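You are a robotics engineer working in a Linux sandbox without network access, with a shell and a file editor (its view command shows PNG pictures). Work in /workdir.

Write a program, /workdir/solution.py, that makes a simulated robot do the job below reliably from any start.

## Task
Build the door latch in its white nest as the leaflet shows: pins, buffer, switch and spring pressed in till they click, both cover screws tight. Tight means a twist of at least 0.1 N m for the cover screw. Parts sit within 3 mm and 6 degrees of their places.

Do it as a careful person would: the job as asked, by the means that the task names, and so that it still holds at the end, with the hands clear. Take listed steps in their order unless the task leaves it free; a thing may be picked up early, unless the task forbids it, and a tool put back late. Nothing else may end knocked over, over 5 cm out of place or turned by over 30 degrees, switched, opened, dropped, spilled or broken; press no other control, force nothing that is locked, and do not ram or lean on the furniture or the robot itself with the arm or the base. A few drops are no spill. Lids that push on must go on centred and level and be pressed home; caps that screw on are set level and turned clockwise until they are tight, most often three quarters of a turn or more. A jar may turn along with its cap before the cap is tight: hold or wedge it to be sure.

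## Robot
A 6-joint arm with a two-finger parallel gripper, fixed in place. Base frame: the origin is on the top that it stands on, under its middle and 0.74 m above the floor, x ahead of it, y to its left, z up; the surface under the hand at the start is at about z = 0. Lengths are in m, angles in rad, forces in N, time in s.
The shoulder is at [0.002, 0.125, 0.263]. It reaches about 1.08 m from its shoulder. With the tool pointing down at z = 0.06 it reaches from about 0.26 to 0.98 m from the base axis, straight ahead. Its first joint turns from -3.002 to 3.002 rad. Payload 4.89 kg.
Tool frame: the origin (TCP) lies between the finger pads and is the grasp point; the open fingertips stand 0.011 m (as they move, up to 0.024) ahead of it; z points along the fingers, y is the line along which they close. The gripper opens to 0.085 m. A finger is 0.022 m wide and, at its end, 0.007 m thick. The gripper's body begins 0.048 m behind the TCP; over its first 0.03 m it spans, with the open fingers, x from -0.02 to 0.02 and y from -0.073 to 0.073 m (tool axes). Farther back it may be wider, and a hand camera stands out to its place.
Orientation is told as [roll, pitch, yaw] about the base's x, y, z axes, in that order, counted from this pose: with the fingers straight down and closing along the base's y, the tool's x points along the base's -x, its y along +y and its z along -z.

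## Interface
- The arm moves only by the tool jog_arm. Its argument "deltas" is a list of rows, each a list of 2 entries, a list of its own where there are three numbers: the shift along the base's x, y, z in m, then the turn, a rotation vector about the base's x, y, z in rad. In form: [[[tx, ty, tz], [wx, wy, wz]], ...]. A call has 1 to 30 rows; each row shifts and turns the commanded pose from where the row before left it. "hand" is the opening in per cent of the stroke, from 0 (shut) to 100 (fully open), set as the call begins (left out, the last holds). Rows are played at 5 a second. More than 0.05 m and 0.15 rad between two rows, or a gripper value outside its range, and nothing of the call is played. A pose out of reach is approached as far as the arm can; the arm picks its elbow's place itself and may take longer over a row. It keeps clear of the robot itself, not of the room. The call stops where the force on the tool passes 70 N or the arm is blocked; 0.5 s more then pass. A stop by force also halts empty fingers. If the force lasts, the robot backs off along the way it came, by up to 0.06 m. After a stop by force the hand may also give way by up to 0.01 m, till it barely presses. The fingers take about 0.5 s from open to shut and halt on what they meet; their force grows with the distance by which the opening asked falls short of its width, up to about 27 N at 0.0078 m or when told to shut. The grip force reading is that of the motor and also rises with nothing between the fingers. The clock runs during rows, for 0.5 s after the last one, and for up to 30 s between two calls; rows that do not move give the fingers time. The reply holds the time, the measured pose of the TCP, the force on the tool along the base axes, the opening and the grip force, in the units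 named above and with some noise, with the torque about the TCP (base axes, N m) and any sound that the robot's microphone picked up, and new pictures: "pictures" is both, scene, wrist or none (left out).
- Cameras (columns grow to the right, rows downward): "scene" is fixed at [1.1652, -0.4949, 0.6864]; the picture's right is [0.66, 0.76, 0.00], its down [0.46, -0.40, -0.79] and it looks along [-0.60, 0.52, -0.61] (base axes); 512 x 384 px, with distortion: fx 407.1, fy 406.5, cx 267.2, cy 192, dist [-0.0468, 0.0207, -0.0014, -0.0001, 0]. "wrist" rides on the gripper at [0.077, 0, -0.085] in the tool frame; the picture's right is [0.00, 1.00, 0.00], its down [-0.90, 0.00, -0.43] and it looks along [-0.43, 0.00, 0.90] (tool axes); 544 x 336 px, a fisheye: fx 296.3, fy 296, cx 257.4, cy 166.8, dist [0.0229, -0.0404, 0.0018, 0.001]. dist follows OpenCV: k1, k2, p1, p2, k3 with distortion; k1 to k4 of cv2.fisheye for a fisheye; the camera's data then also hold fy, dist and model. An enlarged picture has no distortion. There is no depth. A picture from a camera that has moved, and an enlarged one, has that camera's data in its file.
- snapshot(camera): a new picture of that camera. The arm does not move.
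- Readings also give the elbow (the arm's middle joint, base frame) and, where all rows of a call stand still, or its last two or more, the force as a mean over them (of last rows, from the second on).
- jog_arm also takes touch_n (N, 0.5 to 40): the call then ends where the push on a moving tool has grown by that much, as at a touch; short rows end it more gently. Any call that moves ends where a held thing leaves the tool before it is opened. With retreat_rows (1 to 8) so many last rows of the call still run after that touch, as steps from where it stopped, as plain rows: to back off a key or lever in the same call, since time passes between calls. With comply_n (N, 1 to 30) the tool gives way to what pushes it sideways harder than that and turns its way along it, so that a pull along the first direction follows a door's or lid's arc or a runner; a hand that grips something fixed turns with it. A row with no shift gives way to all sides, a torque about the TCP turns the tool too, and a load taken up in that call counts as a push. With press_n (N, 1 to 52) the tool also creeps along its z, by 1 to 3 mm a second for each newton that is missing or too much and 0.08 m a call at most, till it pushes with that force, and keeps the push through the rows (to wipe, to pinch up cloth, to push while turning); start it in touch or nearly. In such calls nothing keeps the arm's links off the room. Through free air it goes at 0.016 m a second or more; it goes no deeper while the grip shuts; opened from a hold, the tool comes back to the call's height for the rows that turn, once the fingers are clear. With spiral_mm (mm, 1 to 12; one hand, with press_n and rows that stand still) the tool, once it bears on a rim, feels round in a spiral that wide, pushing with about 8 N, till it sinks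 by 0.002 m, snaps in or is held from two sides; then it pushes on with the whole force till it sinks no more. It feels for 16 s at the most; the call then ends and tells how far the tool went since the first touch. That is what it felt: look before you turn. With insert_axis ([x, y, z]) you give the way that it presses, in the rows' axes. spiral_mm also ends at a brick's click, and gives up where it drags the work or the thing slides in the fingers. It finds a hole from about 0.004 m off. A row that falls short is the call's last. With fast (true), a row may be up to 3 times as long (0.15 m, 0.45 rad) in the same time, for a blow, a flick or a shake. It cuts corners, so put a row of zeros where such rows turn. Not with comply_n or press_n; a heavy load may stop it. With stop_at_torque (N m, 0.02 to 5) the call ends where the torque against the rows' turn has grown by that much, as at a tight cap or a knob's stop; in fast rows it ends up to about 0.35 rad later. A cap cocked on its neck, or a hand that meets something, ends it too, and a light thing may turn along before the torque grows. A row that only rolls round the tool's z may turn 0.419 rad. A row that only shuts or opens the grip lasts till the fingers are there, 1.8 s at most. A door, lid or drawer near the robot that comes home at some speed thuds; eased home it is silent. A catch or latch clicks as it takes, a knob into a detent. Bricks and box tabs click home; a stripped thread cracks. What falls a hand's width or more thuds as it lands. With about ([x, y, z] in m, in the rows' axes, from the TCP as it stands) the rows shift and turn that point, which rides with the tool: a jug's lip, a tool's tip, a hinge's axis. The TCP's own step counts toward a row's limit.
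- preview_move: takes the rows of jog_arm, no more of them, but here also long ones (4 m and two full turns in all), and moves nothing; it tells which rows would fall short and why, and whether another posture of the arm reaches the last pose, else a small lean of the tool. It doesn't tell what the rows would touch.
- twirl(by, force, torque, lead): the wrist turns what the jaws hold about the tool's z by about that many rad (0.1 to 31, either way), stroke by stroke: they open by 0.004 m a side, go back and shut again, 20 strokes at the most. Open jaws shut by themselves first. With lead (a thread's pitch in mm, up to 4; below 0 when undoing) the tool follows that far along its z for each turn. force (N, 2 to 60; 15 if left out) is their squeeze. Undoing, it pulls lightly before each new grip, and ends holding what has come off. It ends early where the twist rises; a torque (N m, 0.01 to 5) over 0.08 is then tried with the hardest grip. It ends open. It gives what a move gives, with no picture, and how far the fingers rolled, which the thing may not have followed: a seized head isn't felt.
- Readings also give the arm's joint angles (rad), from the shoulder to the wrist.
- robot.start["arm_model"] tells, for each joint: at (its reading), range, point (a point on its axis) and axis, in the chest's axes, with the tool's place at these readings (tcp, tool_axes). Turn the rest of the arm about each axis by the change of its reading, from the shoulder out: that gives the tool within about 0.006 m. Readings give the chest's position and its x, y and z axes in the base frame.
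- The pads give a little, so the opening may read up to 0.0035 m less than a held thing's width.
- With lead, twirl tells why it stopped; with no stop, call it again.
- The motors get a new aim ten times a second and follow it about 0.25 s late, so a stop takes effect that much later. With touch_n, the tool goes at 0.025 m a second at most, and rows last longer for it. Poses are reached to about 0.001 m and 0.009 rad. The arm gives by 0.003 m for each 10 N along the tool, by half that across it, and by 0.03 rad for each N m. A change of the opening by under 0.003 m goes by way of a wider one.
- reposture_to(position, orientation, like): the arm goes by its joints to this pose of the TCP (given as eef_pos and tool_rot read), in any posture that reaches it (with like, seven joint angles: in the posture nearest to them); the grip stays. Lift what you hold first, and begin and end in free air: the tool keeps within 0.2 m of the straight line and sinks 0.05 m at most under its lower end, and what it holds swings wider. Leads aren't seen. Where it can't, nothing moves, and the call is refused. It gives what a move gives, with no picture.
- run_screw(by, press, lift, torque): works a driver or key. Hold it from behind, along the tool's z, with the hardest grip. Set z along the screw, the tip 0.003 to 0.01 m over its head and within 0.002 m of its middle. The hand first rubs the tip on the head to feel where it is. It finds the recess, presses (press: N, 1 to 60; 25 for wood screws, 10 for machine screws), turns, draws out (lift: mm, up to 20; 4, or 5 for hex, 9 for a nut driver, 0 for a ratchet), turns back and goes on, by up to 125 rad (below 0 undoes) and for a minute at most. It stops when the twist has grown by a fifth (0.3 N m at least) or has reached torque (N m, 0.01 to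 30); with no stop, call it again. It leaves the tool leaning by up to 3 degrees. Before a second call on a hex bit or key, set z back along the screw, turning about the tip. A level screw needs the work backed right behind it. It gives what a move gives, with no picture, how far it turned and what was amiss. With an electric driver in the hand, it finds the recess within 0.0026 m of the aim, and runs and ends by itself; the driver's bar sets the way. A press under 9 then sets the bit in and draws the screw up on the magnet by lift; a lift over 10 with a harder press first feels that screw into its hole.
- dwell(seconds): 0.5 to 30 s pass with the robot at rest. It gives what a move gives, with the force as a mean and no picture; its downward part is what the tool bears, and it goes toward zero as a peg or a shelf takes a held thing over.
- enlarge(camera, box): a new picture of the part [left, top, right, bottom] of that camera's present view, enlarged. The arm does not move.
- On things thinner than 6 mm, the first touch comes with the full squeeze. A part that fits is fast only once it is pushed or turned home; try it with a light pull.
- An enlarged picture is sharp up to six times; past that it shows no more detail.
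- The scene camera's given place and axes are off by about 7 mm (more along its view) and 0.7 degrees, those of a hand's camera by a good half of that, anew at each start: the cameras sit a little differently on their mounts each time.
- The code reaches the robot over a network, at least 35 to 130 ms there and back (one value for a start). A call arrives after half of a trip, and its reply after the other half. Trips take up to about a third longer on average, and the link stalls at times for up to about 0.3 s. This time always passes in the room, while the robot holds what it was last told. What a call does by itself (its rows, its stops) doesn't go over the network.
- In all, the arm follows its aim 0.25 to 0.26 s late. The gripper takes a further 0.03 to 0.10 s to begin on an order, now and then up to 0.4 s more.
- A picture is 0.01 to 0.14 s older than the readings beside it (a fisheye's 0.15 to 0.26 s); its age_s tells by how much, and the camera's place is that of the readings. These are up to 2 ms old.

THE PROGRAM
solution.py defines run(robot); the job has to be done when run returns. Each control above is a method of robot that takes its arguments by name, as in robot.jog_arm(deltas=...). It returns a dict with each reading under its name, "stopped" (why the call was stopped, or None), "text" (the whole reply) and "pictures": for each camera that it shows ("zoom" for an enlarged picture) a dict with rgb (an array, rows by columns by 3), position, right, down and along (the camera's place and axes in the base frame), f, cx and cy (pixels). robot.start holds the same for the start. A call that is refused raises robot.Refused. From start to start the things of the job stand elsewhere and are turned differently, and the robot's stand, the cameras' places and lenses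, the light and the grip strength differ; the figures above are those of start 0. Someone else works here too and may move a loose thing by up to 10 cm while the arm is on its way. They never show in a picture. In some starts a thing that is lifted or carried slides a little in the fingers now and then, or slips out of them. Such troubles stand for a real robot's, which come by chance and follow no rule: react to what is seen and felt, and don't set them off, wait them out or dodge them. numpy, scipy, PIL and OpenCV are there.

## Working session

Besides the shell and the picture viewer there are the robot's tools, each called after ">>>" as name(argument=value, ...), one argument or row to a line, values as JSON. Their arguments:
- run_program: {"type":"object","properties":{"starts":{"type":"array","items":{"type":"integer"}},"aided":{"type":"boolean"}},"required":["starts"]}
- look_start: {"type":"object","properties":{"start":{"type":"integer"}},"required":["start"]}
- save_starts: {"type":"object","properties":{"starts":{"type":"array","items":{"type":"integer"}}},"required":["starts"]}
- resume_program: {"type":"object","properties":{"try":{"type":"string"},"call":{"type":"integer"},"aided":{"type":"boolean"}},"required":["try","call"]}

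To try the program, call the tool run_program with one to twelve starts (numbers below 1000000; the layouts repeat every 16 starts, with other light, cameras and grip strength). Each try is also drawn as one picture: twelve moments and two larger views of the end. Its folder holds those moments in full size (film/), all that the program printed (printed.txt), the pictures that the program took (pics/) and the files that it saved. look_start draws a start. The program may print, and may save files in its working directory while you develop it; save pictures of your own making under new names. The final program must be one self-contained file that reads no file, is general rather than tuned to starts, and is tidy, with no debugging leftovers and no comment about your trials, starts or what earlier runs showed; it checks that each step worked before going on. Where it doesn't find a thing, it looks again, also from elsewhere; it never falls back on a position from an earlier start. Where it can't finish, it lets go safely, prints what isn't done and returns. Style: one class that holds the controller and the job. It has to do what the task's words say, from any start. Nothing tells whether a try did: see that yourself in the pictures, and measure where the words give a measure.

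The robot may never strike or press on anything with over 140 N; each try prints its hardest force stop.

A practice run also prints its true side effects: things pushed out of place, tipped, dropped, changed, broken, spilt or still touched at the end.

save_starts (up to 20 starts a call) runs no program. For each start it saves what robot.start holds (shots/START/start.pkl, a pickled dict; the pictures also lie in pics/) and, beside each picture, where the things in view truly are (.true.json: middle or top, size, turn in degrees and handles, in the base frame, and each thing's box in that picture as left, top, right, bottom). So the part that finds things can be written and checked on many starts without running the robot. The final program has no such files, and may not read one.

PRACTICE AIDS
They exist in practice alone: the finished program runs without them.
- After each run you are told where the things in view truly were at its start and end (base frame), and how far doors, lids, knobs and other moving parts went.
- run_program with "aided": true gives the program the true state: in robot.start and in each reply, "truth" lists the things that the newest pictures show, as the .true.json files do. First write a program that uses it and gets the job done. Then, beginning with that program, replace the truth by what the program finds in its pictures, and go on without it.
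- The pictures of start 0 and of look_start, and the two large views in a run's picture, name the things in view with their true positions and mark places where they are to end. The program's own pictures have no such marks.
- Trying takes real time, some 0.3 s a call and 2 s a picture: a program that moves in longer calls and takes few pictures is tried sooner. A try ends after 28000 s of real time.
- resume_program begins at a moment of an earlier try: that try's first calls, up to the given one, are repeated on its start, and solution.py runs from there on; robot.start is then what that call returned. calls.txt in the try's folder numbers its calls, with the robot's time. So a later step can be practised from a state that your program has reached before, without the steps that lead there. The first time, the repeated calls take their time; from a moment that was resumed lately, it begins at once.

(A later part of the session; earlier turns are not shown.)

```bash
cd /workdir; sed -n 830,1130p src/ctrl.py
```

```text
    def free_turn(self, target):
        """The longest clockwise turn that the hand is free to give the held thing: its first pose and its angle."""
        obstacles = self.obstacles(near=target[:3, 3])
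        boxes = hand_boxes(self.held.width, self.held.width + self.held.spare)
        spins = [target @ spin for spin in spun(np.eye(4), 24)][::-1]
        free = [self.clearance(self.carrying(spin, 0), boxes, obstacles) > 0.4 for spin in spins]
        runs = [list(itertools.takewhile(lambda k: free[k % 24], range(first, first + 19))) for first in range(24)]
        run = max(runs, key=len) or [23]
        return spins[run[0]], np.radians(15) * (len(run) - 1)

    def helix(self, start, angle, step, lead=0.0):
        """The tool's poses as the held thing turns clockwise about its own foot, and sinks by `lead` in a turn."""
        foot = (start @ self.held.where)[:3, 3]
        return [shifted(turned(start, -part * UP, foot), -part / (2 * np.pi) * lead * UP)
                for part in np.linspace(0, angle, int(abs(angle) / step) + 2)[1:]]

    def press_home(self, part, step):
        """Presses on a part with the fingertips; gives how far it stands above its place."""
        self.opening = step.straddle
        boxes = hand_boxes(step.straddle, step.straddle)
        top = apply(part.where, step.top) + tip_reach(step.straddle) * UP
        obstacles = self.obstacles(part, top)
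        tool = max((shifted(spin, top) for spin in spun(FINGERS_DOWN, 24)),
                   key=lambda tool: min(self.clearance(tool, boxes, obstacles), 3) - np.linalg.norm(rotvec(tool @ inv(self.tool))) / 9)
        if not self.travel(shifted(tool, 32 * UP)):
            return np.inf
        self.move(shifted(tool, 14 * UP))
        self.feel(shifted(tool, -3 * UP), 4)
        self.press(15 if step.clicks else 6, 6)
        excess = self.tool[2, 3] - tool[2, 3]
        self.rise()
        return excess

    def inspect(self, kind, target, heights):
        """Looks for a part on its guide, at about these heights over its place; gives its pose, or None."""
        shape, others = self.shapes[kind], [(thing.shape, thing.where) for thing in self.built]
        guesses = [shifted(target, height * UP) @ flat(0, 0, 0, turn)
                   for height in heights for turn in ((0,) if shape.round else (0, 0.1, -0.1))]
        views = [self.look(apply(target, shape.hull), 10)]
        while True:
            fits = [fit(shape, where, views, (0.5, 0.5, 1, 0.02, 0.02, 1e-3 if shape.round else 0.06), others=others)
                    for where in guesses]
            found = max(fits, key=lambda item: item.agreement + 0.04 * (item is fits[0]))
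            off = inv(target) @ found.where
            seen = found.agreement > 0.5 and np.linalg.norm(off[:2, 3]) < 2.5
            if seen and abs(heading(off[:3, 0])) < 0.04 or len(views) == 3 or not self.go_to_see(
                    apply(target, shape.middle), 175 + shape.radius, (0.35, 0.1), avoid=views):
                return found.where if seen else None
            views.append(self.look(apply(target, shape.hull), 10))

    def sits(self, step, target, home):
        """Checks a part that has been let go at its place, and presses it home unless it is known to be there."""
        part = self.thing(step.kind, target)
        for presses in range(3):
            where = self.inspect(step.kind, target, (0,) if home else np.arange(0, step.taken + 4, 2))
            if where is None and not (step.clicks and self.clicked):
                return False
            self.lost = target if where is None else where
            turn = 0 if part.shape.round else heading((inv(target) @ self.lost)[:3, 0])
            if abs(turn) > np.radians(5) and not self.clicked:
                return False
            if home or step.kind == "screw":
                part.where, self.lost = target @ flat(0, 0, 0, turn), None
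                self.built.append(part)
                return True
            home = presses < 2 and (abs(self.press_home(part, step)) < (0.7 if step.clicks else 1.2) or self.clicked)
        return False

    def set_in(self, step, target):
        """Sets the held part into its place and makes sure that it sits; True if it does."""
        self.clicked = False
        target, span = self.free_turn(target) if step.kind == "screw" else (target, 0)
        try:
            if not self.lower(step, target):
                self.put_aside()
                return False
            if span:
                self.jog(self.helix(self.tool, span, 0.145), 2, press_n=3, insert_axis=DOWN)
            elif step.clicks and step.kind != "switch" and not self.clicked:
                self.press(10)
            home = self.clicked if step.clicks else self.height_over(target) < 1
            self.release()
        except Slipped as slip:
            if np.linalg.norm((slip.args[0] - target[:3, 3])[:2]) > 8:
                raise
            self.rise()
            home, self.lost = self.clicked, target
        return self.sits(step, shifted(target, -span / (2 * np.pi) * PITCH * UP), home)

    def install(self, step):
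        """Does one step of the leaflet, and begins it again wherever the part gets away."""
        seat = self.fixed["nest"].where @ flat(0, 0, NEST_TOP) @ step.seat
        if step.kind == "lever":
            seat[:3, :3] = self.built[-1].where[:3, :3]
        options = switch_holds() if step.kind == "switch" else [hold for hold in holds(step.kind) if hold.tool[2, 2] < 0]
        self.failures = []
        for attempt in range(12):
            part = self.find(step.kind, 0.8 if attempt else 0.66)
            plan = self.plan(part, [seat @ spin for spin in spun(np.eye(4), 24 if part.shape.round else 1)], options, step.short)
            try:
                if plan is None:
                    self.restage(part)
                elif self.pick(part, plan):
                    if self.set_in(step, plan.target):
                        return
                    self.failures.append(plan.target @ plan.hold.tool)
            except Slipped as slip:
                self.rise()
                self.search(step.kind, slip.args[0], 0)
        raise Unfinished(f"the {step.kind} would not go in")

    # ----- the screwdriver -----

    def fit_block(self, views, centre):
        """The best fit of the screwdriver's block near a point."""
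        block, driver, fits = self.shapes["block"], self.shapes["driver"], []
        for _, where in match(block, spun(np.eye(4), 120)[:60], views, centre, 75, 2, BLOCK_TOP)[:4]:
            standing = views[-1].tool @ self.held.where if self.held else where @ flat(0, 0, TIP_IN_BLOCK)
            fits.append(fit(block, where, views, (4, 4, 1e-3, 1e-5, 1e-5, 0.05), (5, 4, 3, 2, 1.5, 1, 1),
                            others=[(driver, standing)]))
        return max(fits, key=lambda item: item.agreement)

    def find_block(self):
        """Finds the screwdriver's block from close by; True if it did."""
        for _ in range(1 if self.held else 3):
            stand, views = self.fixed.get("tool"), []
            for aside in ((170, -170) if self.held else (0, 0)) if stand else ():
                if self.go_to_see(apply(stand.where, (0, 0, 60)), 380, (0.6, 0.4, 0.8), avoid=views, aside=aside):
                    views.append(self.look(apply(stand.where, self.shapes["block"].hull), 40))
            found = views and self.fit_block(views, stand.where[:3, 3])
            if found and found.agreement > 0.55:
                stand.where = found.where
                return True
            if not self.held:
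                scene = make_view(self.robot.snapshot(camera="scene")["pictures"]["scene"])
                self.find_furniture(self.overview(WHOLE_TABLE) + [scene])
        return False

    def take_driver(self):
        """Draws the screwdriver out of its block."""
        for _ in range(4):
            if not self.find_block():
                raise Unfinished("the screwdriver was not found")
            rest = self.fixed["tool"].where @ flat(0, 0, TIP_IN_BLOCK)
            obstacles = self.obstacles(self.fixed["tool"], rest[:3, 3])
            cost, hold = min(((hold.cost + sum(self.hazard(shifted(rest, height * UP) @ hold.tool, hand_boxes(42, 66), obstacles)
                                               for height in (0, 72)), hold) for hold in driver_holds()), key=lambda item: item[0])
            if cost == np.inf:
                break
            self.opening = hold.width + 22
            grasp = rest @ hold.tool
            with contextlib.suppress(Slipped):
                if self.travel(shifted(grasp, 70 * UP)) and self.close_on("driver", grasp, hold):
                    self.held.spare = 20
                    self.jog(self.line(self.tool, shifted(self.tool, 70 * UP), 9), 2)
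                    self.rise(15)
                    self.fixed["tool"].shape = self.shapes["block"]
                    return
            self.rise(70)
        raise Unfinished("the screwdriver could not be taken")

    def return_driver(self):
        """Stands the screwdriver in its block again."""
        for attempt in range(4):
            if attempt:
                self.find_block()
            block = self.fixed["tool"].where @ flat(0, 0, TIP_IN_BLOCK)
            rest = max((block @ spin for spin in spun(np.eye(4), 2)), key=lambda where: where[:3, 0] @ self.held.origin[:3, 0])
            if not self.travel(self.raised(self.carrying(rest, BLOCK_TOP + 15), 0)):
                continue
            self.look_at_hold()
            self.move(self.carrying(rest, BLOCK_TOP), (1, 1, 2))
            stands = not self.feel(self.carrying(rest, -6), 5, 5)
            if self.height_over(rest) > 20:
                self.press(7, 3, spiral_mm=6)
                stands = not self.feel(self.carrying(rest, -6), 5, 5)
            if stands and -3.5 < self.height_over(rest) < 20:
                self.release()
                self.rise(30)
                self.fixed["tool"].shape = self.shapes["tool"]
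                return
            self.rise(BLOCK_TOP + 15 - self.height_over(rest))
        raise Unfinished("the screwdriver would not go back into its block")

    def gauge_tip(self, spot):
        """Finds where the bit's tip is, by a touch on a flat place and a look."""
        if not self.travel(self.carrying(spot, 30)):
            raise Unfinished("the screwdriver could not be brought to the latch")
        self.look_at_hold()
        self.feel(self.carrying(spot, -12), 3)
        self.press(5, 3)
        self.held.where = inv(self.tool) @ shifted(self.tool @ self.held.where, -self.height_over(spot) * UP)
        self.rise(24)
        self.look_at_hold(gauged=True)

    def twist(self):
        """The torque, in N m, with which the screw holds against the bit."""
        lever = (self.tool @ self.held.where - self.tool)[:3, 3] / 1000
        return self.reply["torque"][2] - np.cross(lever, self.force)[2]

    def swept(self, first):
        """How far the held thing has turned clockwise from a pose."""
        return (0.3 - heading((inv(first) @ self.tool @ self.held.where)[:3, 0])) % (2 * np.pi) - 0.3

    def engage(self, first, level):
        """Sets the bit into the screw's recess, where its tip should come to `level`; gives the height that it has."""
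        for attempt in range(4):
            self.move(self.carrying(first, level + RECESS + 2.5), (0.7, 0.7, 1.5))
            self.press(7, 4)
            if attempt % 2 and self.height_over(first) > level + 1.4:
                self.press(7, 3, spiral_mm=2.5)
            height = self.height_over(first)
            if height < level + 1.4:
                break
            self.rise(22)
            self.look_at_hold()
        return height

    def stroke(self, first, span):
        """Turns the screw that the bit bears on till `span` past its first pose; True once it is tight."""
        if self.jog(self.helix(self.tool, span, 0.3, PITCH), fast=True, stop_at_torque=0.1):
            return False
        for _ in range(int((span + 0.1 - self.swept(first)) / 0.14)):
            self.jog(self.helix(self.tool, 0.14, 0.145), 3, press_n=12, insert_axis=DOWN)
            if self.twist() > TIGHT:
                return True
        return False

    def drive(self, screw):
        """Runs a screw down with the bit, stroke by stroke of the wrist, till it is tight with its head on the cover."""
        latch = self.fixed["nest"].where @ flat(0, 0, NEST_TOP)
        head = flat(*screw.where[:2, 3], latch[2, 3] + HEAD_TOP)
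        inward = 16 * unit((latch - head)[:3, 3] @ latch[:3, 0] * latch[:3, 0])
        level = apply(screw.where, (0, 0, 16))[2] - head[2, 3] - RECESS
        for _ in range(7):
            if self.sagging():
                self.return_driver()
                self.take_driver()
            first, span = self.free_turn(head)
            span = (span + 0.01) // (np.pi / 2) * np.pi / 2
            if not span:
                break
            self.gauge_tip(shifted(first, inward + (COVER_TOP - HEAD_TOP) * UP))
            for count in range(int(60 / span)):
                height = self.engage(first, level)
                if not max(level - 1.4 if count else -9, -RECESS - 1.2) < height < level + 1.4:
                    level += (height > level and not count) * 1.0
                    break
                level = max(height - span / (2 * np.pi) * PITCH, -RECESS)
                tight = self.stroke(first, span)
                if tight and height < 2 - RECESS:
                    screw.where = shifted(head, -16 * UP)
                    self.rise(30)
                    return
                if tight or self.sagging():
                    break
                lifted = shifted(self.tool, 8 * UP)
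                self.jog([lifted] * 2 + self.helix(lifted, -self.swept(first), 0.4), 1, fast=True)
            self.rise(30)
        raise Unfinished("a screw could not be tightened")

    def sagging(self):
        """Whether the screwdriver has slid so far in the fingers that it should be gripped anew."""
        return (self.held.where - self.held.meant)[2, 3] > 16

    def tighten_screws(self):
        self.take_driver()
        try:
            for screw in self.built[-2:]:
                self.drive(screw)
            self.return_driver()
        except Slipped:
            raise Unfinished("the screwdriver slipped out of the hand") from None

    # ----- the job -----

    def finish(self):
        """Puts away whatever is in the hand and draws the arm clear."""
        with contextlib.suppress(Slipped):
            if self.held and self.held.kind == "driver":
                self.rise()
                self.return_driver()
            elif self.held:
                self.put_aside()
        self.rise(60)

    def build(self):
        jobs = [("finding the parts", self.survey),
                *[(f"setting in the {step.kind}", functools.partial(self.install, step)) for step in STEPS],
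                ("tightening the screws", self.tighten_screws), ("clearing away", self.finish)]
        while jobs:
            try:
                jobs[0][1]()
            except (Unfinished, self.robot.Refused) as trouble:
                print(f"Stopped, as {trouble}. Not done: {', '.join(name for name, _ in jobs)}.")
                with contextlib.suppress(Unfinished, self.robot.Refused):
                    self.finish()
                return
            jobs.pop(0)
        print("The latch is built and both screws are tight.")
```

```bash
cd /workdir; cat src/parts.py; cat src/dev.py; cat src/x_all.py src/x_drop.py
```

```text
from vision import *

# ---------------------------------------------------------------------------
# The kit.  Each part's frame is parallel to the latch's when the part is in place.
# ---------------------------------------------------------------------------

NEST_TOP = 20
PLATE = 3.9
DOWELS = ((-52, -28), (52, -30))
PIVOTS = ((-26, -8), (28, 10))
POSTS = ((-52, 28), (52, 28))
TRAY_TOP, BUSH_TOP, BLOCK_TOP = 14, 26, 70
COVER_TOP, HEAD_TOP, THREAD, PITCH, RECESS = 25.8, 30, 6, 1, 2.4
TIP_IN_BLOCK = 6
TRAY_HOLES = ((-64, 23, 4.4), (-64, -23, 4.4), (-20, 23, 3.6), (-20, -23, 3.6), (36, -23, 3.6))
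BUSHES = ((24, 23), (62, 23))
LEAFLET_UP = pose(turn=np.full(3, 2 * np.pi / 3 / np.sqrt(3)))
BUFFER_HOLE, SWITCH_HOLE, SPRING_HOLE = (0, 17), (-28, 23), (50, -14)


def kit_shapes():
    stub = [(1.9, 0), (2.7, 0.8), (2.7, 3.75)]
    plate = [(-65, -36), (-59, -42), (-14, -42), (-7, -31), (-7, -4), (0, 0), (7, -4), (7, -36), (12, -42),
             (59, -42), (65, -36), (65, 36), (59, 42), (-59, 42), (-65, 36)]
    holes = ([(*p, 4.15) for p in DOWELS] + [(*p, 3.95) for p in PIVOTS]
             + [(*p, 3.1) for p in (BUFFER_HOLE, SWITCH_HOLE, SPRING_HOLE)])
    cover = [(-61, 33), (-58, 36), (58, 36), (61, 33), (61, 19), (40, -1), (20, -1), (12, 3), (-8, 3),
             (-17, -18), (-36, -18), (-61, 19)]
    claw = [(2, 15.8), (33, 15.8), (37.8, 11.8), (37.8, 5.2), (20, 5.2), (16.7, -1), (20, -7.2), (40.3, -7.2),
            (40.3, -14.8), (38.2, -16.8), (2, -16.8)] + ring(0, 0, 14.8, 250, 110, 11)
    pawl = [(-11.7, -4), (-11.6, -36.9), (-19.4, -36.9), (-19.4, -41), (-16.5, -44.6), (-3, -44.6), (0, -42),
            (0, -15.7)] + ring(0, 0, 10.8, -36, 160, 14)
    lever = [(-3.4, 9.3), (1.6, 9.6), (49.1, -15.4), (53.9, -20.3), (51.9, -28.2), (44, -31), (3.9, -12.9),
             (-1.1, -28.9), (-8.1, -30.8), (-12, -27.8), (-9.9, 0), (-8.1, 5.7)]
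    pad = [(-11, -38), (11, -38)] + ring(7, -4, 4, 0, 90, 5) + ring(-7, -4, 4, 90, 180, 5)
    backing = [(0, -6), (12, -6), (14, -10), (14, -38), (18, -43), (31, -46), (62, -92), (0, -92)]
    links = [(0, -39), (13, -39), (14, -92), (0, -92)]

    def tabs(x):
        return [piece for side in (-1, 1) for piece in (
            block(*sorted((side * x, side * (x + 22))), -11.7, 11.7, 0, 3.5),
            lathe(side * (x + 12), 0, [(4.7, 3.5), (4.7, 6.5)]))]

    return {
        "nest": solid(block(-78, 78, -55, 55, 0, 17.8), block(-75, 75, -52, 52, 0, NEST_TOP, seen=False), *tabs(78),
                      *[lathe(*p, [(3.95, NEST_TOP), (3.95, 26.7), (2, 29.6)]) for p in DOWELS], spacing=1.5),
        "tray": solid(block(-84, 84, -44, 44, 0, TRAY_TOP, TRAY_HOLES), *tabs(84),
                      *[lathe(*p, [(4.5, TRAY_TOP), (4.5, BUSH_TOP)], 3.2) for p in BUSHES], spacing=1.5),
        "tool": solid(block(-52.5, 52.5, -35, 35, 0, BLOCK_TOP), block(-21, 21, -21, 21, 100, 226),
                      block(-16, 16, -32, 32, BLOCK_TOP, 114, seen=False), spacing=4),
        "block": solid(block(-52.5, 52.5, -35, 35, 0, BLOCK_TOP, [(0, 0, 5.3)]), spacing=2),
        "driver": solid(lathe(0, 0, [(0.5, 0), (2.7, 4), (2.7, 13), (3.4, 13.5), (3.4, 45)]),
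                        block(-21.3, 21.3, -13, 13, 124.3, 189.5), block(-20.5, 20.5, -20.5, 20.5, 110, 220, seen=False),
                        block(-4.5, 4.5, -31.5, 31.5, 98, 106, seen=False), spacing=1.5),
        "finger": solid(block(0, 6.8, -38, 0, -11, 11), prism(backing, -8, 8), prism(links, -18, 18), spacing=3),
        "stand": solid(block(-150, 150, -230, 150, 0, 85), lathe(60, 0, [(76, 85), (60, 330)]), spacing=6),
        "leaflet": solid(prism([(-96.5, 0), (96.5, 0), (38.5, 265)], -210, 210), spacing=5),
        "frame": solid(prism(plate, 0, PLATE, holes), block(-34, 34, 38.6, 42, PLATE, 20.1),
                       *[lathe(*p, [(6.5, PLATE), (6.5, 23)], 3.25) for p in POSTS],
                       *[lathe(*p, [(4, PLATE), (4, 5), (2.8, 5.8)]) for p in ((-13, -20), (22, -25))], spacing=1.3),
        "pin": solid(lathe(0, 0, [(2.8, 0), (3.8, 1), (3.8, 3.7), (7, 3.7), (7, 5.7), (5, 5.7), (5, 20.6),
                                  (3.55, 22.4), (3.55, 26.3), (2, 29.2)]), spacing=0.6),
        "buffer": solid(lathe(0, 0, stub + [(7.5, 3.75), (7.5, 15.75), (6, 17.75)]), spacing=0.6),
        "switch": solid(lathe(0, 0, stub), block(-10.75, 10.75, -4.75, 4.75, 3.8, 16.4),
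                        block(-1.8, 3.8, -11.7, -4.75, 7.9, 13.4),
                        *[block(x - 1.4, x + 1.4, 4.75, 8.9, 8.7, 9.5) for x in (-7, 0, 7)], spacing=0.7),
        "spring": solid(lathe(0, 0, stub), block(-4.8, 4.8, -5.8, 5.8, 4.1, 15.8),
                        block(-21.4, -19.3, -5.8, 5.8, 4, 16), block(-19.3, -4.8, -4, 4, 6.3, 14.3, seen=False),
                        spacing=0.7),
        "claw": solid(prism(claw, 0, 9.85, [(0, 0, 5.35)]), lathe(0, 0, [(9, 9.85), (9, 16.1)], 5.35)),
        "pawl": solid(prism(pawl, 0, 9.85, [(0, 0, 5.45)]), lathe(-5.9, -24, [(2.5, 9.85), (2.5, 14.7), (1.2, 15.9)])),
        "lever": solid(prism(lever, 0, 5.75, [(0, 0, 5.35), (-6, -24, 3.1)]),
                       lathe(46, -23.2, [(6, 5.75), (6, 18.7), (5.3, 19.6)])),
        "cover": solid(prism(cover, 0, 2.8, [(*p, 3.6) for p in POSTS] + [(*p, 4) for p in PIVOTS]),
                       block(-19.8, 11.8, 14.3, 19.8, 2.8, 16.6), spacing=1.3),
        "screw": solid(lathe(0, 0, [(2.2, 0), (2.9, 0.8), (2.9, 12), (5.5, 12), (5.5, 14.5), (4.2, 16)]), spacing=0.5),
    }


def grip(point, angles, width, cost=0.0, foot=None):
    """A way to hold a part: a point just under the top of the gripped faces and the headings of the closing line.

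    `foot` is the height at which the same faces can be held from below."""
    return Bag(point=point, angles=np.radians(angles), width=width, cost=cost, foot=foot)


ALONG_X, ALONG_Y, ALL_ROUND = (0, 180), (90, 270), range(0, 360, 20)
GRIPS = {
    "frame": [grip((0, 40.3, 14.5), ALONG_Y, 3.4)] + [grip((*p, 20), ALL_ROUND, 13, 12) for p in POSTS],
    "pin": [grip((0, 0, 18), (90,), 10)],
    "buffer": [grip((0, 0, 13.5), (90,), 15, foot=6.5)],
    "switch": [grip((1, -3.5, 11.3), ALONG_Y, 16.5, 3), grip((0, 0, 12.5), ALONG_X, 21.5, foot=7)],
    "spring": [grip((0, 0, 14), ALONG_Y, 11.6, foot=7), grip((-8.3, 0, 13.5), ALONG_X, 26.2, 6, foot=7)],
    "claw": [grip((0, 0, 15.3), ALL_ROUND, 18), grip((12, -0.5, 7.5), ALONG_Y, 32.6, 2, foot=2.5)],
    "pawl": [grip((0, 0, 7.5), (-20, -12, 160, 168), 21.6, foot=2.5), grip((-5.8, -26, 7.5), ALONG_X, 11.6, 1, foot=2.5),
             grip((-5.9, -24, 13.5), ALL_ROUND, 5, 6)],
    "lever": [grip((24, -12.1, 4), (64, 244), 17.4, foot=2), grip((46, -23.2, 16), ALL_ROUND, 12, 6)],
    "cover": [grip((-4, 17.05, 14), ALONG_Y, 5.5), grip((-4, 17.05, 14), ALONG_X, 31.6, 6)],
    "screw": [grip((0, 0, 14.5), (90,), 11), grip((0, 0, 7), (90,), 5.8, 15, foot=4)],
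}
HUES = {"pawl": (0.22, 0.75), "lever": (-0.5, -0.46), "switch": (0.85, 0.03), "spring": (-0.48, 0.27),
        "tray": (0.12, 0.19), "block": (0.28, 0.34), "tool": (1.07, 0.09)}
FACES = {"frame": PLATE, "cover": 2.8, "claw": 9.85, "pawl": 9.85, "lever": 5.75}
SHANKS = {"pin": (3.8, 3.7), "buffer": (2.7, 3.75), "screw": (2.9, 12)}
SMALL = ("switch", "spring", "buffer", "pin", "screw")


def step(kind, place, entry, taken, top, straddle=0.0, clicks=False, yaw=0.0, push=6.0, short=0.0):
    """A step of the leaflet: a part and its place on the frame.

    `entry` above that place it first meets its guide, and below `taken` the guide has it.  It is lowered
    with the force `push`; the fingers must have room round it down to `short` above its place.
    `top` is where the fingertips, `straddle` apart, can press on it."""
    return Bag(kind=kind, seat=flat(*place, np.radians(yaw)), entry=entry, taken=taken, top=top, straddle=straddle,
               clicks=clicks, push=push, short=short)


STEPS = [
    step("frame", (0, 0, 0), 9.6, 4.5, (0, 12, PLATE), push=4),
    *[step("pin", (*pivot, 0.2), 3.7, 2.4, (0, 0, 29.2), clicks=True) for pivot in PIVOTS],
    step("buffer", (*BUFFER_HOLE, 0.2), 3.7, 2.4, (0, 0, 17.75), clicks=True),
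    step("switch", (*SWITCH_HOLE, 0.2), 3.7, 2.7, (0, 0, 16.4), clicks=True, short=12),
    step("spring", (*SPRING_HOLE, 0.2), 3.7, 2.4, (0, 0, 15.8), clicks=True),
    step("claw", (*PIVOTS[0], 6), 23.4, 8, (0, 0, 16.1), 13, push=4, short=5),
    step("pawl", (*PIVOTS[1], 6), 23.4, 7.5, (0, 0, 9.85), 13, yaw=-1, push=4, short=6.5),
    step("lever", (*PIVOTS[1], 16), 13.4, 3.5, (0, 0, 5.75), 13, push=4),
    step("cover", (0, 0, 23), 6.4, 2.5, (-4, 17, 16.6), push=4),
    *[step("screw", (*post, 14 + THREAD), 5.8, 1.5, (0, 0, 16), push=4) for post in POSTS],
]

# ---------------------------------------------------------------------------
# The hand.
# ---------------------------------------------------------------------------

FINGERS_DOWN = np.diag([-1.0, 1.0, -1.0, 1.0])
STROKE = 85.0
POLE = np.array([[-88.0, -176.0, 0.0, 25.0]])  # x, y, z and radius of the pole on the robot's stand


def tip_reach(opening):
    """How far the fingertips stand ahead of the tool's origin."""
    return np.sqrt(57.5 ** 2 - (opening / 2 - 5.5) ** 2) - 33.3


def hand_boxes(inner, outer):
    """Boxes (low, high, margin) round the hand's half at y > 0 while it opens from inner to outer."""
    tip = tip_reach(inner)
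    return [(np.array(low, float), np.array(high, float), margin) for low, high, margin in (
        ((-11, inner / 2, -30), (11, outer / 2 + 7, tip), 0),
        ((-7.5, inner / 2, -30), (7.5, outer / 2 + 14, tip - 4.5), 0),
        ((-14, inner / 2, -48), (14, outer / 2 + 40, tip - 34), 1),
        ((-20, 0, -80), (20, 73, -48), 2),
        ((-42, 0, -200), (42, 62, -78), 2),
        ((20, 0, -115), (100, 26, -68), 2))]


def hold_at(point, angle, width, pitch, depth, side=0.0, cost=0.0, spare=4.5, slack=2.5):
    """The tool's pose, in a thing's frame, with its fingertips `depth` past a point and `side` beside it.

    The fingers should shut to within `slack` of the width, and open by `spare` to let go."""
    tail = pose(turn=(0, pitch, 0)) @ FINGERS_DOWN @ pose((side, 0, depth - tip_reach(width)))
    return Bag(tool=flat(*point, angle - np.pi / 2) @ tail, width=width, cost=cost, spare=spare, slack=slack)


@functools.cache
def holds(kind):
    """All the ways to hold a part by a pair of its faces, the best first."""
    found = []
    for grip, pitch, depth, side in itertools.product(
            GRIPS[kind], np.radians((0, 10, -10, 20, -20, 30, -30, 45, -45, 60, -60, 75, -75, 90, -90)),
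            (9, 7, 5, 4, 3, 2, 1.2, 0.5), (0, 4, -4, 8, -8)):
        cost = grip.cost + 8 * abs(pitch) + 4 * np.exp(-depth / 2.5) + (side / 6) ** 2 - depth / 20
        for angle in grip.angles:
            found.append(hold_at(grip.point, angle, grip.width, pitch, depth, side, cost))
            if grip.foot:
                found.append(hold_at((*grip.point[:2], grip.foot), angle, grip.width, pitch + np.pi, depth, side, cost + 20))
    return sorted(found, key=lambda hold: hold.cost)


def rough_holds(part):
    """Pinches of a part just as it lies, whatever faces they meet; the narrow and deep ones first."""
    centre, cloud = apply(part.where, part.shape.centre), apply(part.where, part.shape.cloud)
    found = []
    for angle, pitch, depth, side in itertools.product(
            np.radians(range(0, 360, 15)), np.radians((0, 20, -20, 40, 60)), (6, 3, 0, -3), (0, 8, -8)):
        tips = hold_at(centre, angle, 0, pitch, depth + tip_reach(0), side).tool
        met = apply(inv(tips), cloud)
        met = met[(np.abs(met[:, 0]) < 11.5) & (met[:, 2] < 0.5)]
        if len(met) > 9 and np.ptp(met[:, 1]) < 70 and met[:, 2].min() < -3:
            width, middle = np.ptp(met[:, 1]), centre + (met[:, 1].min() + met[:, 1].max()) / 2 * tips[:3, 1]
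            cost = width / 3 + 4 * abs(pitch) + (side / 6) ** 2 - depth / 2
            found.append(hold_at(middle, angle, width, pitch, depth, side, cost, 9, width))
            found[-1].tool = inv(part.where) @ found[-1].tool
    return sorted(found, key=lambda hold: hold.cost)


def switch_holds():
    """The holds that fit between the switch's neighbours: the front halves of its ends between the pads' corners."""
    return [hold_at((0, 0, 11.2), angle, 21.5, 0, 0, side, spare=3.2) for angle, side in ((0, -11), (np.pi, 11))]


def driver_holds():
    """The ways to hold the screwdriver from behind; best are those from which the camera sees the bit."""
    return sorted((hold_at((0, 0, 192), angle, width, pitch, 22, cost=cost + max(20 * pitch, -50 * pitch))
                   for angles, width, cost in ((ALONG_Y, 42, 0), (ALONG_X, 45, 6)) for angle in np.radians(angles)
                   for pitch in np.radians(range(-36, 37, 4))), key=lambda hold: hold.cost)
import pickle,time,traceback,os
class Spy:
    def __init__(s,robot):
        s.r=robot; s.start=robot.start; s.Refused=robot.Refused; s.n=0; s.f=open('trace.txt','w'); s.truth=robot.start.get('truth'); s.clock=0; s.calls=[]
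    def say(s,*a):
        s.f.write(f'[{s.n} {s.clock:.0f}s] '+' '.join(str(x) for x in a)+'\n'); s.f.flush()
    def __getattr__(s,name):
        def call(**k):
            r=getattr(s.r,name)(**k); s.n+=1; s.clock=r.get('clock',s.clock)
            if r.get('truth'): s.truth=r['truth']
            skip=('clock','eef_pos','tool_rot','ft_force','torque','width','grasp_force','joint angles','elbow','chest','mean force','joints allow','stops so far')
            extra=[l for l in r['text'].split('\n') if l and not l.startswith(skip)] if name not in('enlarge','snapshot') else []
            s.calls.append((s.n,name,k,{a:b for a,b in r.items() if a not in('pictures','truth')}))
            if extra or r.get('stopped'): s.say('   ',name,{a:(round(b,2) if isinstance(b,float) else b) for a,b in k.items() if a not in('deltas','hand')},'|',' / '.join(extra)[:300],'F',r.get('ft_force'),'w',r.get('width'))
            return r
        return call
def fmt(m):
    return ' '.join(f'{x:.2f}' for x in m[:3,3])+' /'+' '.join(f'{x:.1f}' for x in np.degrees(rotvec(m)))+';'
class Dev(LatchBuilder):
    def __init__(s,robot):
        s.spy=Spy(robot); s.say=s.spy.say; s.views=[]; s.t0=time.time(); s.tag=''; s.marks={}
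        s.resumed=robot.start.get('clock',9)>1
        if s.resumed:
            L=pickle.load(open(RESUME[0],'rb')); s.spy.start=L['start']; s.spy.n=RESUME[1]
        LatchBuilder.__init__(s,s.spy)
        if s.resumed:
            S=L['marks'][RESUME[1]]
            for k,v in pickle.loads(S['all']).items(): setattr(s,k,v)
            s.mount=S['mount']
            for t in [*s.fixed.values(),*s.loose,*s.built]+([s.held] if s.held else []): t.shape=s.shapes[t.kind]
            s.jog([],settle=1)
    def look(s,*a,**k):
        v=LatchBuilder.look(s,*a,**k)
        s.views.append(dict(n=s.spy.n,tag=s.tag,jpg=cv2.imencode('.png',v.rgb)[1],cam=v.cam,tool=v.tool,f=v.f,c=v.c,width=s.held.width if s.held else s.width,truth=s.spy.truth,held=s.held and (s.held.kind,s.held.where.copy())))
        return v
    def state(s):
        things=[*s.fixed.values(),*s.loose,*s.built]+([s.held] if s.held else [])
        for t in things: t.shape=None
        blob=pickle.dumps({k:v for k,v in vars(s).items() if k not in('spy','say','views','t0','marks','robot','shapes','rests','reply','resumed','hand_picture')})
        for t in things: t.shape=s.shapes[t.kind]
        return dict(all=blob,mount=s.mount,given=s.given_mount,arm=s.arm,grey=s.grey,fixed={k:t.where for k,t in s.fixed.items()},loose=[(t.kind,t.where,t.agreement,t.sure) for t in s.loose],built=[(t.kind,t.where) for t in s.built],n=s.spy.n)
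    def mark(s,name):
        s.marks[s.spy.n]=s.state(); s.say('MARK',name,f'real {time.time()-s.t0:.0f} cpu {time.process_time():.0f}')
    def save(s):
        pickle.dump(dict(views=s.views,marks=s.marks,state=s.state(),start=s.robot.start,calls=s.spy.calls),open('log.pkl','wb'))
    def world(s):
        return ' '.join(f"{t.kind}:{t.agreement:.2f}{'!' if t.sure else ''}"+(f"(t{np.degrees(angle_between(t.where[:3,2],UP)):.0f})" if t.where[2,2]<0.99 else '') for t in s.loose)
    def true(s,kind,near):
        name={'driver':'screwdriver'}.get(kind,kind)
        T=[t for t in s.spy.truth or [] if name in t['name']]
        if not T: return None
        t=min(T,key=lambda t:np.linalg.norm(np.array(t['centre'])[:2]*1000-near[:2]))
        return {k:t[k] for k in t if k in('centre','foot_top_z','yaw','tilt')}
def logged(name,before=None,after=None):
    def f(s,*a,**k):
        t=time.process_time(); b=before(s,*a,**k) if before else ''
        try: r=getattr(LatchBuilder,name)(s,*a,**k)
        except Unfinished as e:
            s.say(name,'UNFINISHED',e); raise
        except Slipped as e:
            s.say(name,'SLIPPED',e.args[0].round(),fmt(s.tool)); raise
        s.say(name,*(after(s,r,b,*a,**k) if after else [r]),f'cpu{time.process_time()-t:.0f}' if time.process_time()-t>1.5 else '')
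        return r
    setattr(Dev,name,f)
def tip(s): return fmt(s.tool@s.held.where) if s.held else 'EMPTY'
logged('survey',after=lambda s,r,b:[fmt(s.fixed['nest'].where),list(s.fixed),s.world()])
logged('search',lambda s,*a:s.mark('search'),after=lambda s,r,b,kind,near,effort:[kind,effort,s.world()])
logged('reconsider',after=lambda s,r,b,thing,views:[thing.kind,len(views),round(thing.agreement,2),'->',round(r.agreement,2),fmt(r.where)])
logged('find',lambda s,kind,d:s.mark('find '+kind),lambda s,r,b,kind,d:[kind,fmt(r.where),round(r.agreement,2),f't{np.degrees(angle_between(r.where[:3,2],UP)):.0f}',s.true(kind,r.where[:3,3])])
logged('plan',after=lambda s,p,b,part,targets,o,short=0:[part.kind,len(targets),p and (round(float(p.cost),1),fmt(p.hold.tool),p.opening)])
logged('pick',after=lambda s,r,b,part,plan:[r,round(s.width,1)])
logged('close_on',after=lambda s,r,b,kind,grasp,hold:[r,round(s.width,1),hold.width,fmt(inv(grasp)@s.tool)])
logged('look_at_hold',lambda s,**k:s.held.where.copy(),lambda s,r,w,**k:[fmt(pose(-w[:3,3])@s.held.where@inv(w)@pose(w[:3,3])),round(r,2)])
logged('lower',after=lambda s,r,b,step,target:[r,s.held and fmt(inv(target)@s.tool@s.held.where),s.force,s.clicked])
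logged('press_home',after=lambda s,r,b,*a:[round(r,2),s.clicked])
logged('inspect',after=lambda s,r,b,kind,target,heights:[r is not None and fmt(inv(target)@r),s.true(kind,target[:3,3])])
for n in 'set_in restage set_down put_aside take_driver return_driver drive sits'.split(): logged(n)
logged('free_turn',after=lambda s,r,b,t:[fmt(r[0]),round(r[1],2)])
logged('find_block',after=lambda s,r,b:[r,'tool' in s.fixed and (fmt(s.fixed['tool'].where),s.true('driver',s.fixed['tool'].where[:3,3]))])
logged('gauge_tip',after=lambda s,r,b,spot:[fmt(s.held.where)])
logged('engage',after=lambda s,r,b,first,level:[round(r,2),'level',round(level,2),fmt(inv(first)@s.tool@s.held.where),s.force])
logged('stroke',after=lambda s,r,b,first,span:[r,fmt(inv(first)@s.tool@s.held.where),round(s.swept(first),2),round(s.twist(),3),s.force])
logged('install',after=lambda s,r,b,step:['DONE',step.kind,f'real {time.time()-s.t0:.0f} cpu {time.process_time():.0f}'])
_travel=LatchBuilder.travel
def travel(s,goal):
    r=_travel(s,goal)
    if not r: s.say('travel failed',fmt(goal))
    return r
Dev.travel=travel
def move(s,goal,tolerance=0.7):
    n=s.spy.n; r=LatchBuilder.move(s,goal,tolerance)
    if s.spy.n-n>7 or not r: s.say('move',r,s.spy.n-n,tolerance)
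    return r
Dev.move=move
def run(robot):
    d=Dev(robot)
    try:
        d.build()
    except Exception:
        d.say(traceback.format_exc()); print(traceback.format_exc()[-600:])
    try:
        r=d.robot.snapshot(camera='scene'); d.say('END',f'real {time.time()-d.t0:.0f} cpu {time.process_time():.0f}')
    finally:
        d.save()
def run(robot):
    d=Dev(robot)
    rng=np.random.default_rng(int(robot.start['eef_pos'][0]*1e5)%9973+int(np.sum(robot.start['pictures']['scene']['rgb'][::50,::50])))
    todo=set()
    lower=Dev.lower
    def dropping(s,step,target):
        k=len(s.built)
        if k not in todo:
            todo.add(k)
            path=s.route(s.carrying(target,step.entry+14))
            if path:
                i=int(rng.integers(1,len(path)+1)) if rng.random()<0.75 else max(len(path)-int(rng.integers(2,5)),1)
                s.jog(path[:i],settle=2)
                ax=np.r_[rng.normal(0,0.12,2),0]
                g=shifted(turned(s.tool,ax,(s.tool@s.held.where)[:3,3]),(0,0,rng.uniform(2,15)))
                s.jog(s.line(s.tool,g),settle=2)
                w=s.tool@s.held.where; s.say('DROP',step.kind,fmt(w))
                s.held=None; s.set_opening(s.width+12); s.set_opening(0)
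                raise Slipped(w[:3,3]*(1,1,0)+np.r_[rng.normal(0,25,2),0])
        return lower(s,step,target)
    def set_in(s,step,target):
        return Dev_set_in(s,step,target)
    Dev_set_in=Dev.set_in
    Dev.lower=dropping
    try:
        d.survey()
        for step in STEPS:
            try: d.install(step)
            except Unfinished as e:
                print('FAILED',step.kind,e)
                if d.held: d.put_aside()
                d.lost=None
                d.overview([(-200,0),(200,0)])
                name={'screw':'cover screw'}.get(step.kind,step.kind)
                for t in [t for t in d.spy.truth or [] if t['name'].endswith(step.kind)]:
                    d.say('TRUE',t); c=np.array(t['centre'])*1000; V=[]
                    for _ in range(2):
                        if d.go_to_see(c,175+d.shapes[step.kind].radius,avoid=V): V.append(d.look([c],d.shapes[step.kind].radius+20))
                d.built.append(d.thing(step.kind,d.fixed['nest'].where@flat(0,0,NEST_TOP)@step.seat))
                if step.kind=='frame': break
        d.finish()
    except Exception:
        d.say(traceback.format_exc()); print(traceback.format_exc()[-600:])
    try:
        r=d.robot.snapshot(camera='scene'); d.say('END',f'real {time.time()-d.t0:.0f} cpu {time.process_time():.0f}')
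    finally:
        d.save()
```

```bash
cd /workdir; cat src/vision.py
```

```text
from geom import *

# ---------------------------------------------------------------------------
# Pictures: projection, colours and the fit of a shape to a picture's edges.
# ---------------------------------------------------------------------------


def make_view(picture):
    """A picture with its camera; `img` is the square root of its light, which evens out contrast."""
    u, _, vt = np.linalg.svd(np.array([picture["right"], picture["down"], picture["along"]], float).T)
    cam = pose(np.array(picture["position"], float) * 1000)
    cam[:3, :3] = u @ vt
    rgb = np.ascontiguousarray(picture["rgb"], np.uint8)
    img = cv2.GaussianBlur(np.sqrt(rgb.astype(np.float32) + 8) * 16, (0, 0), 0.9)
    return Bag(rgb=rgb, img=img, cam=cam, f=np.array([picture["f"], picture.get("fy", picture["f"])]),
               c=np.array([picture["cx"], picture["cy"]]), model=picture.get("model"),
               dist=picture.get("dist"), tool=None, screens=[], free=np.ones(rgb.shape[:2], np.float32))


def project(view, points):
    local = apply(inv(view.cam), points)
    xy = local[..., :2] / np.maximum(local[..., 2:], 1.0)
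    r = np.linalg.norm(xy, axis=-1, keepdims=True) + 1e-9
    if view.model == "fisheye":
        t = np.arctan(r)
        xy = xy / r * t * (1 + sum(k * t ** (2 * i + 2) for i, k in enumerate(view.dist)))
    elif view.model == "radial":
        r = np.minimum(r, 1.2)
        xy = xy * (1 + view.dist[0] * r ** 2 + view.dist[1] * r ** 4)
    return xy * view.f + view.c


def on_plane(view, pixels, z):
    """Where the rays through these pixels of an enlarged picture meet the height z."""
    xy = (np.asarray(pixels, float) - view.c) / view.f
    rays = np.concatenate([xy, np.ones_like(xy[..., :1])], -1) @ view.cam[:3, :3].T
    return view.cam[:3, 3] + rays * (z - view.cam[2, 3]) / np.minimum(rays[..., 2:], -1e-3)


def pixels_per_mm(view, point):
    return view.f[0] / max(apply(inv(view.cam), point)[2], 1.0)


def in_picture(view, uv, margin=3):
    h, w = view.rgb.shape[:2]
    return (uv[..., 0] > margin) & (uv[..., 1] > margin) & (uv[..., 0] < w - 1 - margin) & (uv[..., 1] < h - 1 - margin)


def sample(image, uv):
    uv = uv.astype(np.float32)
    return cv2.remap(image, uv[..., 0], uv[..., 1], cv2.INTER_LINEAR, borderMode=cv2.BORDER_REPLICATE)


def plan_grid(origin, half_x, half_y, step):
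    """Points in the x-y plane of the pose `origin`, as a picture's rows and columns."""
    xs, ys = np.meshgrid(np.arange(-half_x, half_x + 1e-6, step), np.arange(-half_y, half_y + 1e-6, step))
    return apply(origin, np.dstack([xs, ys, np.zeros_like(xs)]))


def table_colour(views):
    return np.median(np.vstack([view.rgb[::4, ::4].reshape(-1, 3) for view in views]), 0)


def tones(view, grey):
    """Each pixel against the table, in logarithms: brightness, red over green and green over blue."""
    ratio = np.log((cv2.GaussianBlur(view.rgb.astype(np.float32), (0, 0), 0.8) + 4) / (grey + 4)).astype(np.float32)
    return np.dstack([ratio.mean(2), ratio[..., 0] - ratio[..., 1], ratio[..., 1] - ratio[..., 2]])


def likeness(tone, hue):
    """How near each pixel is to a hue, from 0 to 1; without a hue, to the warm white of nest and paper."""
    if hue is None:
        return np.interp(tone[..., 1] + tone[..., 2], (0, 0.06, 0.17, 0.25), (0, 1, 1, 0)) * np.interp(
            tone[..., 0], (-0.3, 0.25), (0, 1))
    return np.clip(1.5 - 2.2 * np.linalg.norm(tone[..., 1:] - hue, axis=2) / np.linalg.norm(hue), 0, 1)


def locate(maps, inner, outer, centre, span, step, yaws):
    """The pose on the table at which (view, measure) maps are high at the inner points and low at the outer."""
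    marks = np.vstack([inner, outer])
    weights = np.r_[np.full(len(inner), 1 / len(inner)), np.full(len(outer), -1 / len(outer))]
    reach, pad = int(span / step), int(np.linalg.norm(marks[:, :2], axis=1).max() / step) + 1
    layers = {}
    for z in set(marks[:, 2]):
        grid = plan_grid(flat(centre[0], centre[1], z), (reach + pad) * step, (reach + pad) * step, step)
        total, count = 0, 0
        for view, measure in maps:
            uv = project(view, grid)
            seen = in_picture(view, uv)
            total, count = total + sample(measure.astype(np.float32), uv) * seen, count + seen
        layers[z] = total / (count + 0.7)
    best, size = (-np.inf, None), 2 * reach + 1
    for yaw in yaws:
        cells = np.round(apply(flat(0, 0, 0, yaw), marks)[:, :2] / step).astype(int) + pad
        score = sum(w * layers[z][i:i + size, j:j + size] for (j, i), z, w in zip(cells, marks[:, 2], weights))
        i, j = np.unravel_index(score.argmax(), score.shape)
        if score[i, j] > best[0]:
            best = (score[i, j], flat(centre[0] + (j - reach) * step, centre[1] + (i - reach) * step, 0, yaw))
    return best


def patch(half_x, half_y, z):
    """Points all over a level rectangle."""
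    return np.array([(x, y, z) for x in np.linspace(-half_x, half_x, 7) for y in np.linspace(-half_y, half_y, 5)])


def rim(half_x, half_y, z):
    """Points round a level rectangle."""
    points = patch(half_x, half_y, z)
    return points[(np.abs(points[:, :2]) > (0.99 * half_x, 0.99 * half_y)).any(1)]


def find_edges(view, uv, normals, reach):
    """The offset along each normal of the likeliest edge within reach (pixels), and its strength."""
    steps = np.arange(-int(reach) - 2, int(reach) + 3)
    line = uv[:, None] + normals[:, None] * steps[:, None]
    aside = normals[:, None, ::-1] * (2, -2)
    profile = (sample(view.img, line) + sample(view.img, line + aside) + sample(view.img, line - aside)) / 3
    slope = np.linalg.norm(profile[:, 2:] - profile[:, :-2], axis=2) / 2
    peaks = (slope[:, 1:-1] >= slope[:, :-2]) & (slope[:, 1:-1] > slope[:, 2:])
    merit = peaks * np.sqrt(slope[:, 1:-1]) * np.exp(-0.5 * (steps[2:-2] / (0.6 * reach)) ** 2)
    rows, best = np.arange(len(uv)), merit.argmax(1) + 1
    a, b, c = slope[rows, best - 1], slope[rows, best], slope[rows, best + 1]
    offset = steps[best + 1] + np.clip(0.5 * (a - c) / np.minimum(a - 2 * b + c, -1e-6), -0.5, 0.5)
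    along = np.linalg.norm(sample(view.img, (uv + normals * offset[:, None])[:, None] + aside / 2)
                           - sample(view.img, (uv + normals * offset[:, None])[:, None] - aside / 2), axis=2)[:, 0] / 2
    return offset, np.maximum(b - along, 0) * (merit.max(1) > 0)


def edge_terms(view, shape, where, reach, others=()):
    """For each visible edge sample: its place, its misfit in mm, the misfit's gradient and its weight."""
    points, tangents, outline = visible_edges(shape, where, view.cam[:3, 3], [*others, *view.screens])
    points = apply(where, points)
    uv = project(view, points)
    run = project(view, points + 0.3 * tangents @ where[:3, :3].T) - uv
    scale = pixels_per_mm(view, apply(where, shape.middle))
    keep = in_picture(view, uv) & (np.linalg.norm(run, axis=1) > 0.05 * scale)
    if keep.sum() < 8:
        return None
    points, uv, normals, outline = points[keep], uv[keep], unit(run[keep])[:, ::-1] * (-1, 1), outline[keep]
    reach_px = max(2.5, reach * scale)
    offset, strength = find_edges(view, uv, normals, reach_px)
    gradient = np.stack([np.sum((project(view, points + step) - uv) * normals, 1) for step in np.eye(3) * 0.1], 1) * 10
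    clear = np.clip((strength - 0.7) / 3, 0, 1)
    weight = clear * np.where(outline, 1, 0.5) / (1 + (offset / (0.4 * reach_px)) ** 2) ** 2
    noise = max(0.8, 0.15 * scale) / scale
    agrees = np.clip((strength - 0.5) / 1.5, 0, 1) * (np.abs(offset) < max(1.3, 0.4 * scale))
    return Bag(points=points, misfit=offset / scale, gradient=gradient / scale, agrees=agrees, outline=outline,
               weight=weight / noise ** 2 * min(1, 60 / len(weight)))


def motion_terms(terms, axes):
    """How the misfits change with a small shift and turn in the frame `axes`."""
    rotation = axes[:3, :3]
    return np.hstack([terms.gradient @ rotation, np.cross(terms.points - axes[:3, 3], terms.gradient) @ rotation])


def nudge(where, axes, step):
    return axes @ pose(step[:3], step[3:]) @ inv(axes) @ where


def fit(shape, where, views, slack, reaches=(2, 1.5, 1, 0.7, 0.5, 0.5), axes=None, others=(), anchor=None):
    """Moves a shape onto the pictures' edges; gives its pose, the share of its edges that agree and their weight.

    `slack` tells how far it may shift along and turn about the `axes` (the base's if none) from `anchor`."""
    anchor = where if anchor is None else anchor
    frame = np.eye(4) if axes is None else axes.copy()
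    stiffness = 1 / np.square(slack)
    found = []
    for reach in reaches:
        frame[:3, 3] = apply(where, shape.middle)
        away = np.r_[frame[:3, 3] - apply(anchor, shape.middle), rotvec(where @ inv(anchor))]
        normal, rhs = np.diag(stiffness), -stiffness * (away.reshape(2, 3) @ frame[:3, :3]).ravel()
        found = [t for t in (edge_terms(view, shape, where, reach, others) for view in views) if t]
        for terms in found:
            jacobian = motion_terms(terms, frame)
            normal += jacobian.T @ (jacobian * terms.weight[:, None])
            rhs += jacobian.T @ (terms.weight * terms.misfit)
        where = nudge(where, frame, np.linalg.solve(normal, rhs))
    if not found:
        return Bag(where=where, agreement=0.0, evidence=-99.0)
    lengths = np.concatenate([np.where(t.outline, 1, 0.4) for t in found]) * shape.spacing
    agreement = float(np.concatenate([t.agrees for t in found]) @ lengths / lengths.sum())
    return Bag(where=where, agreement=agreement, evidence=(agreement - 0.45) * lengths.sum() / len(found))


def fit_with_camera(shape, where, views, mount, given, slack):
    """Fits a shape and the hand camera's mount together; gives both and the share of edges that agree."""
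    anchor = where
    stiffness = 1 / np.square(np.r_[slack, 6, 6, 6, 0.012, 0.012, 0.012])
    for reach in (15, 12, 10, 8, 6, 4, 3, 2, 1.5, 1.5, 1, 1):
        frame, off = pose(apply(where, shape.middle)), inv(given) @ mount
        away = np.r_[frame[:3, 3] - apply(anchor, shape.middle), rotvec(where @ inv(anchor)), off[:3, 3], rotvec(off)]
        normal, rhs, agrees = np.diag(stiffness), -stiffness * away, [0.0]
        for view in views:
            view.cam = view.tool @ mount
            terms = edge_terms(view, shape, where, reach)
            if terms:
                jacobian = np.hstack([motion_terms(terms, frame), -motion_terms(terms, view.cam)])
                normal += jacobian.T @ (jacobian * terms.weight[:, None])
                rhs += jacobian.T @ (terms.weight * terms.misfit)
                agrees += list(terms.agrees)
        step = np.linalg.solve(normal, rhs)
        where, mount = nudge(where, frame, step[:6]), mount @ pose(step[6:9], step[9:])
    return Bag(where=where, mount=mount, agreement=float(np.mean(agrees)))


def edge_field(view, grid):
    """How clear an edge is at each point of a grid, times the cosine and sine of twice its direction."""
    uv = project(view, grid)
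    scale = pixels_per_mm(view, grid.mean((0, 1))) * np.linalg.norm(grid[0, 1] - grid[0, 0])
    plan = sample(cv2.GaussianBlur(view.img, (0, 0), 0.4 * scale), uv)
    gx, gy = cv2.Sobel(plan, cv2.CV_32F, 1, 0) / 8, cv2.Sobel(plan, cv2.CV_32F, 0, 1) / 8
    xx, yy, xy = (gx * gx).sum(2), (gy * gy).sum(2), (gx * gy).sum(2)
    strength = np.sqrt(xx + yy)
    ridge = np.clip(2.5 * (strength / (cv2.GaussianBlur(strength, (0, 0), 2.5) + 0.5) - 0.8), 0, 1)
    clear = np.clip((strength - 0.8) / 4, 0, 1) * ridge * in_picture(view, uv) * sample(view.free, uv) / (xx + yy + 1e-6)
    return cv2.GaussianBlur(np.dstack([clear * (xx - yy), clear * 2 * xy]).astype(np.float32), (0, 0), 0.8)


def match(shape, poses, views, centre, span, step, level=None):
    """Slides a shape in each of its poses over the table, up to `span` from the centre.

    Gives the best place of each pose with its score, best first.  With a level, only the edges at that
    height count, which look the same from everywhere."""
    poses = [shifted(p, (np.asarray(centre) - apply(p, shape.middle)) * (1, 1, 0)) for p in poses]
    height = apply(poses[0], shape.middle)[2] if level is None else level
    reach, size = int(span / step), int(shape.radius * (1.5 if level is None else 1.05) / step) + 2
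    grid = plan_grid(flat(centre[0], centre[1], height), (reach + size) * step, (reach + size) * step, step)
    fields = [edge_field(view, grid) for view in views]
    found = []
    for where in poses:
        score = np.zeros((2 * reach + 1, 2 * reach + 1), np.float32)
        for view, field in zip(views, fields):
            eye = view.cam[:3, 3]
            if level is None:
                points, tangents, outline = visible_edges(shape, where, eye)
            else:
                chosen = shape.sharp & (np.abs(apply(where, shape.points)[:, 2] - level) < 0.5)
                points, tangents, outline = shape.points[chosen], shape.tangents[chosen], chosen[chosen]
            ends = apply(where, np.array([points, points + 0.3 * tangents]))
            ends = (eye + (ends - eye) * (height - eye[2]) / (ends[..., 2:] - eye[2]))[..., :2]
            run = ends[1] - ends[0]
            weight = np.where(outline, 1, 0.5) * np.linalg.norm(run, axis=1)
            twice = 2 * np.arctan2(run[:, 1], run[:, 0])
            cells = np.clip(np.round((ends[0] - centre[:2]) / step).astype(int) + size, 0, 2 * size)
            template = np.zeros((2 * size + 1, 2 * size + 1, 2), np.float32)
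            np.add.at(template, (cells[:, 1], cells[:, 0]),
                      -np.column_stack([np.cos(twice), np.sin(twice)]) * (weight / weight.sum())[:, None])
            score += cv2.matchTemplate(field, template, cv2.TM_CCORR) / len(views)
        i, j = np.unravel_index(score.argmax(), score.shape)
        found.append((float(score[i, j]), shifted(where, ((j - reach) * step, (i - reach) * step, 0))))
    return sorted(found, key=lambda item: -item[0])


def spun(rest, count):
    """A resting pose turned to `count` headings."""
    return [flat(0, 0, 0, yaw) @ rest for yaw in np.arange(count) * 2 * np.pi / count]


def silhouette(view, shape, where, margin):
    """The pixels that a shape covers, and those within `margin` mm of it."""
    mask = np.zeros(view.rgb.shape[:2], np.uint8)
    for piece in shape.pieces:
        low, high = (apply(where, np.column_stack([piece.outline, np.full(len(piece.outline), z)]))
                     for z in (piece.low, piece.high))
        depth = apply(inv(view.cam), np.vstack([low, high]))[:, 2]
        if depth.max() > 30:
            low, high = (np.clip(project(view, p), -20000, 20000).round().astype(np.int32) for p in (low, high))
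            for face in [low, high, *np.stack([low, np.roll(low, 1, 0), np.roll(high, 1, 0), high], 1)]:
                cv2.fillPoly(mask, [face], 1)
    scale = view.f[0] / np.linalg.norm(apply(where, shape.middle) - view.cam[:3, 3])
    return cv2.distanceTransform(1 - mask, cv2.DIST_L2, 3) <= margin * scale


def drawn_edges(view, shape, where, margin):
    """The pixels within `margin` mm of the edges that a shape shows."""
    mask = np.ones(view.rgb.shape[:2], np.uint8)
    uv = project(view, apply(where, visible_edges(shape, where, view.cam[:3, 3])[0]))
    columns, rows = uv[in_picture(view, uv, 0)].round().astype(int).T
    mask[rows, columns] = 0
    return cv2.distanceTransform(mask, cv2.DIST_L2, 3) <= margin * pixels_per_mm(view, apply(where, shape.middle))


def busy_spots(view):
    """The places with much fine detail in the free part of a picture, as (strength, pixel); shadows have little."""
    scale = pixels_per_mm(view, on_plane(view, np.array(view.rgb.shape[1::-1]) / 2, 0))
    light = np.log(view.rgb.astype(np.float32).mean(2) + 20)
    fine, coarse = (cv2.GaussianBlur(light * view.free, (0, 0), mm * scale)
                    / (cv2.GaussianBlur(view.free, (0, 0), mm * scale) + 1e-6) for mm in (0.7, 1.8))
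    detail = fine - coarse
    strength = np.sqrt(cv2.GaussianBlur(detail ** 2 * view.free, (0, 0), 3.5 * scale))
    peaks = strength == cv2.dilate(strength, np.ones((int(14 * scale) | 1,) * 2, np.uint8))
    return [(strength[i, j], np.array([j, i])) for i, j in np.argwhere(peaks & (strength > 0.025))]
```

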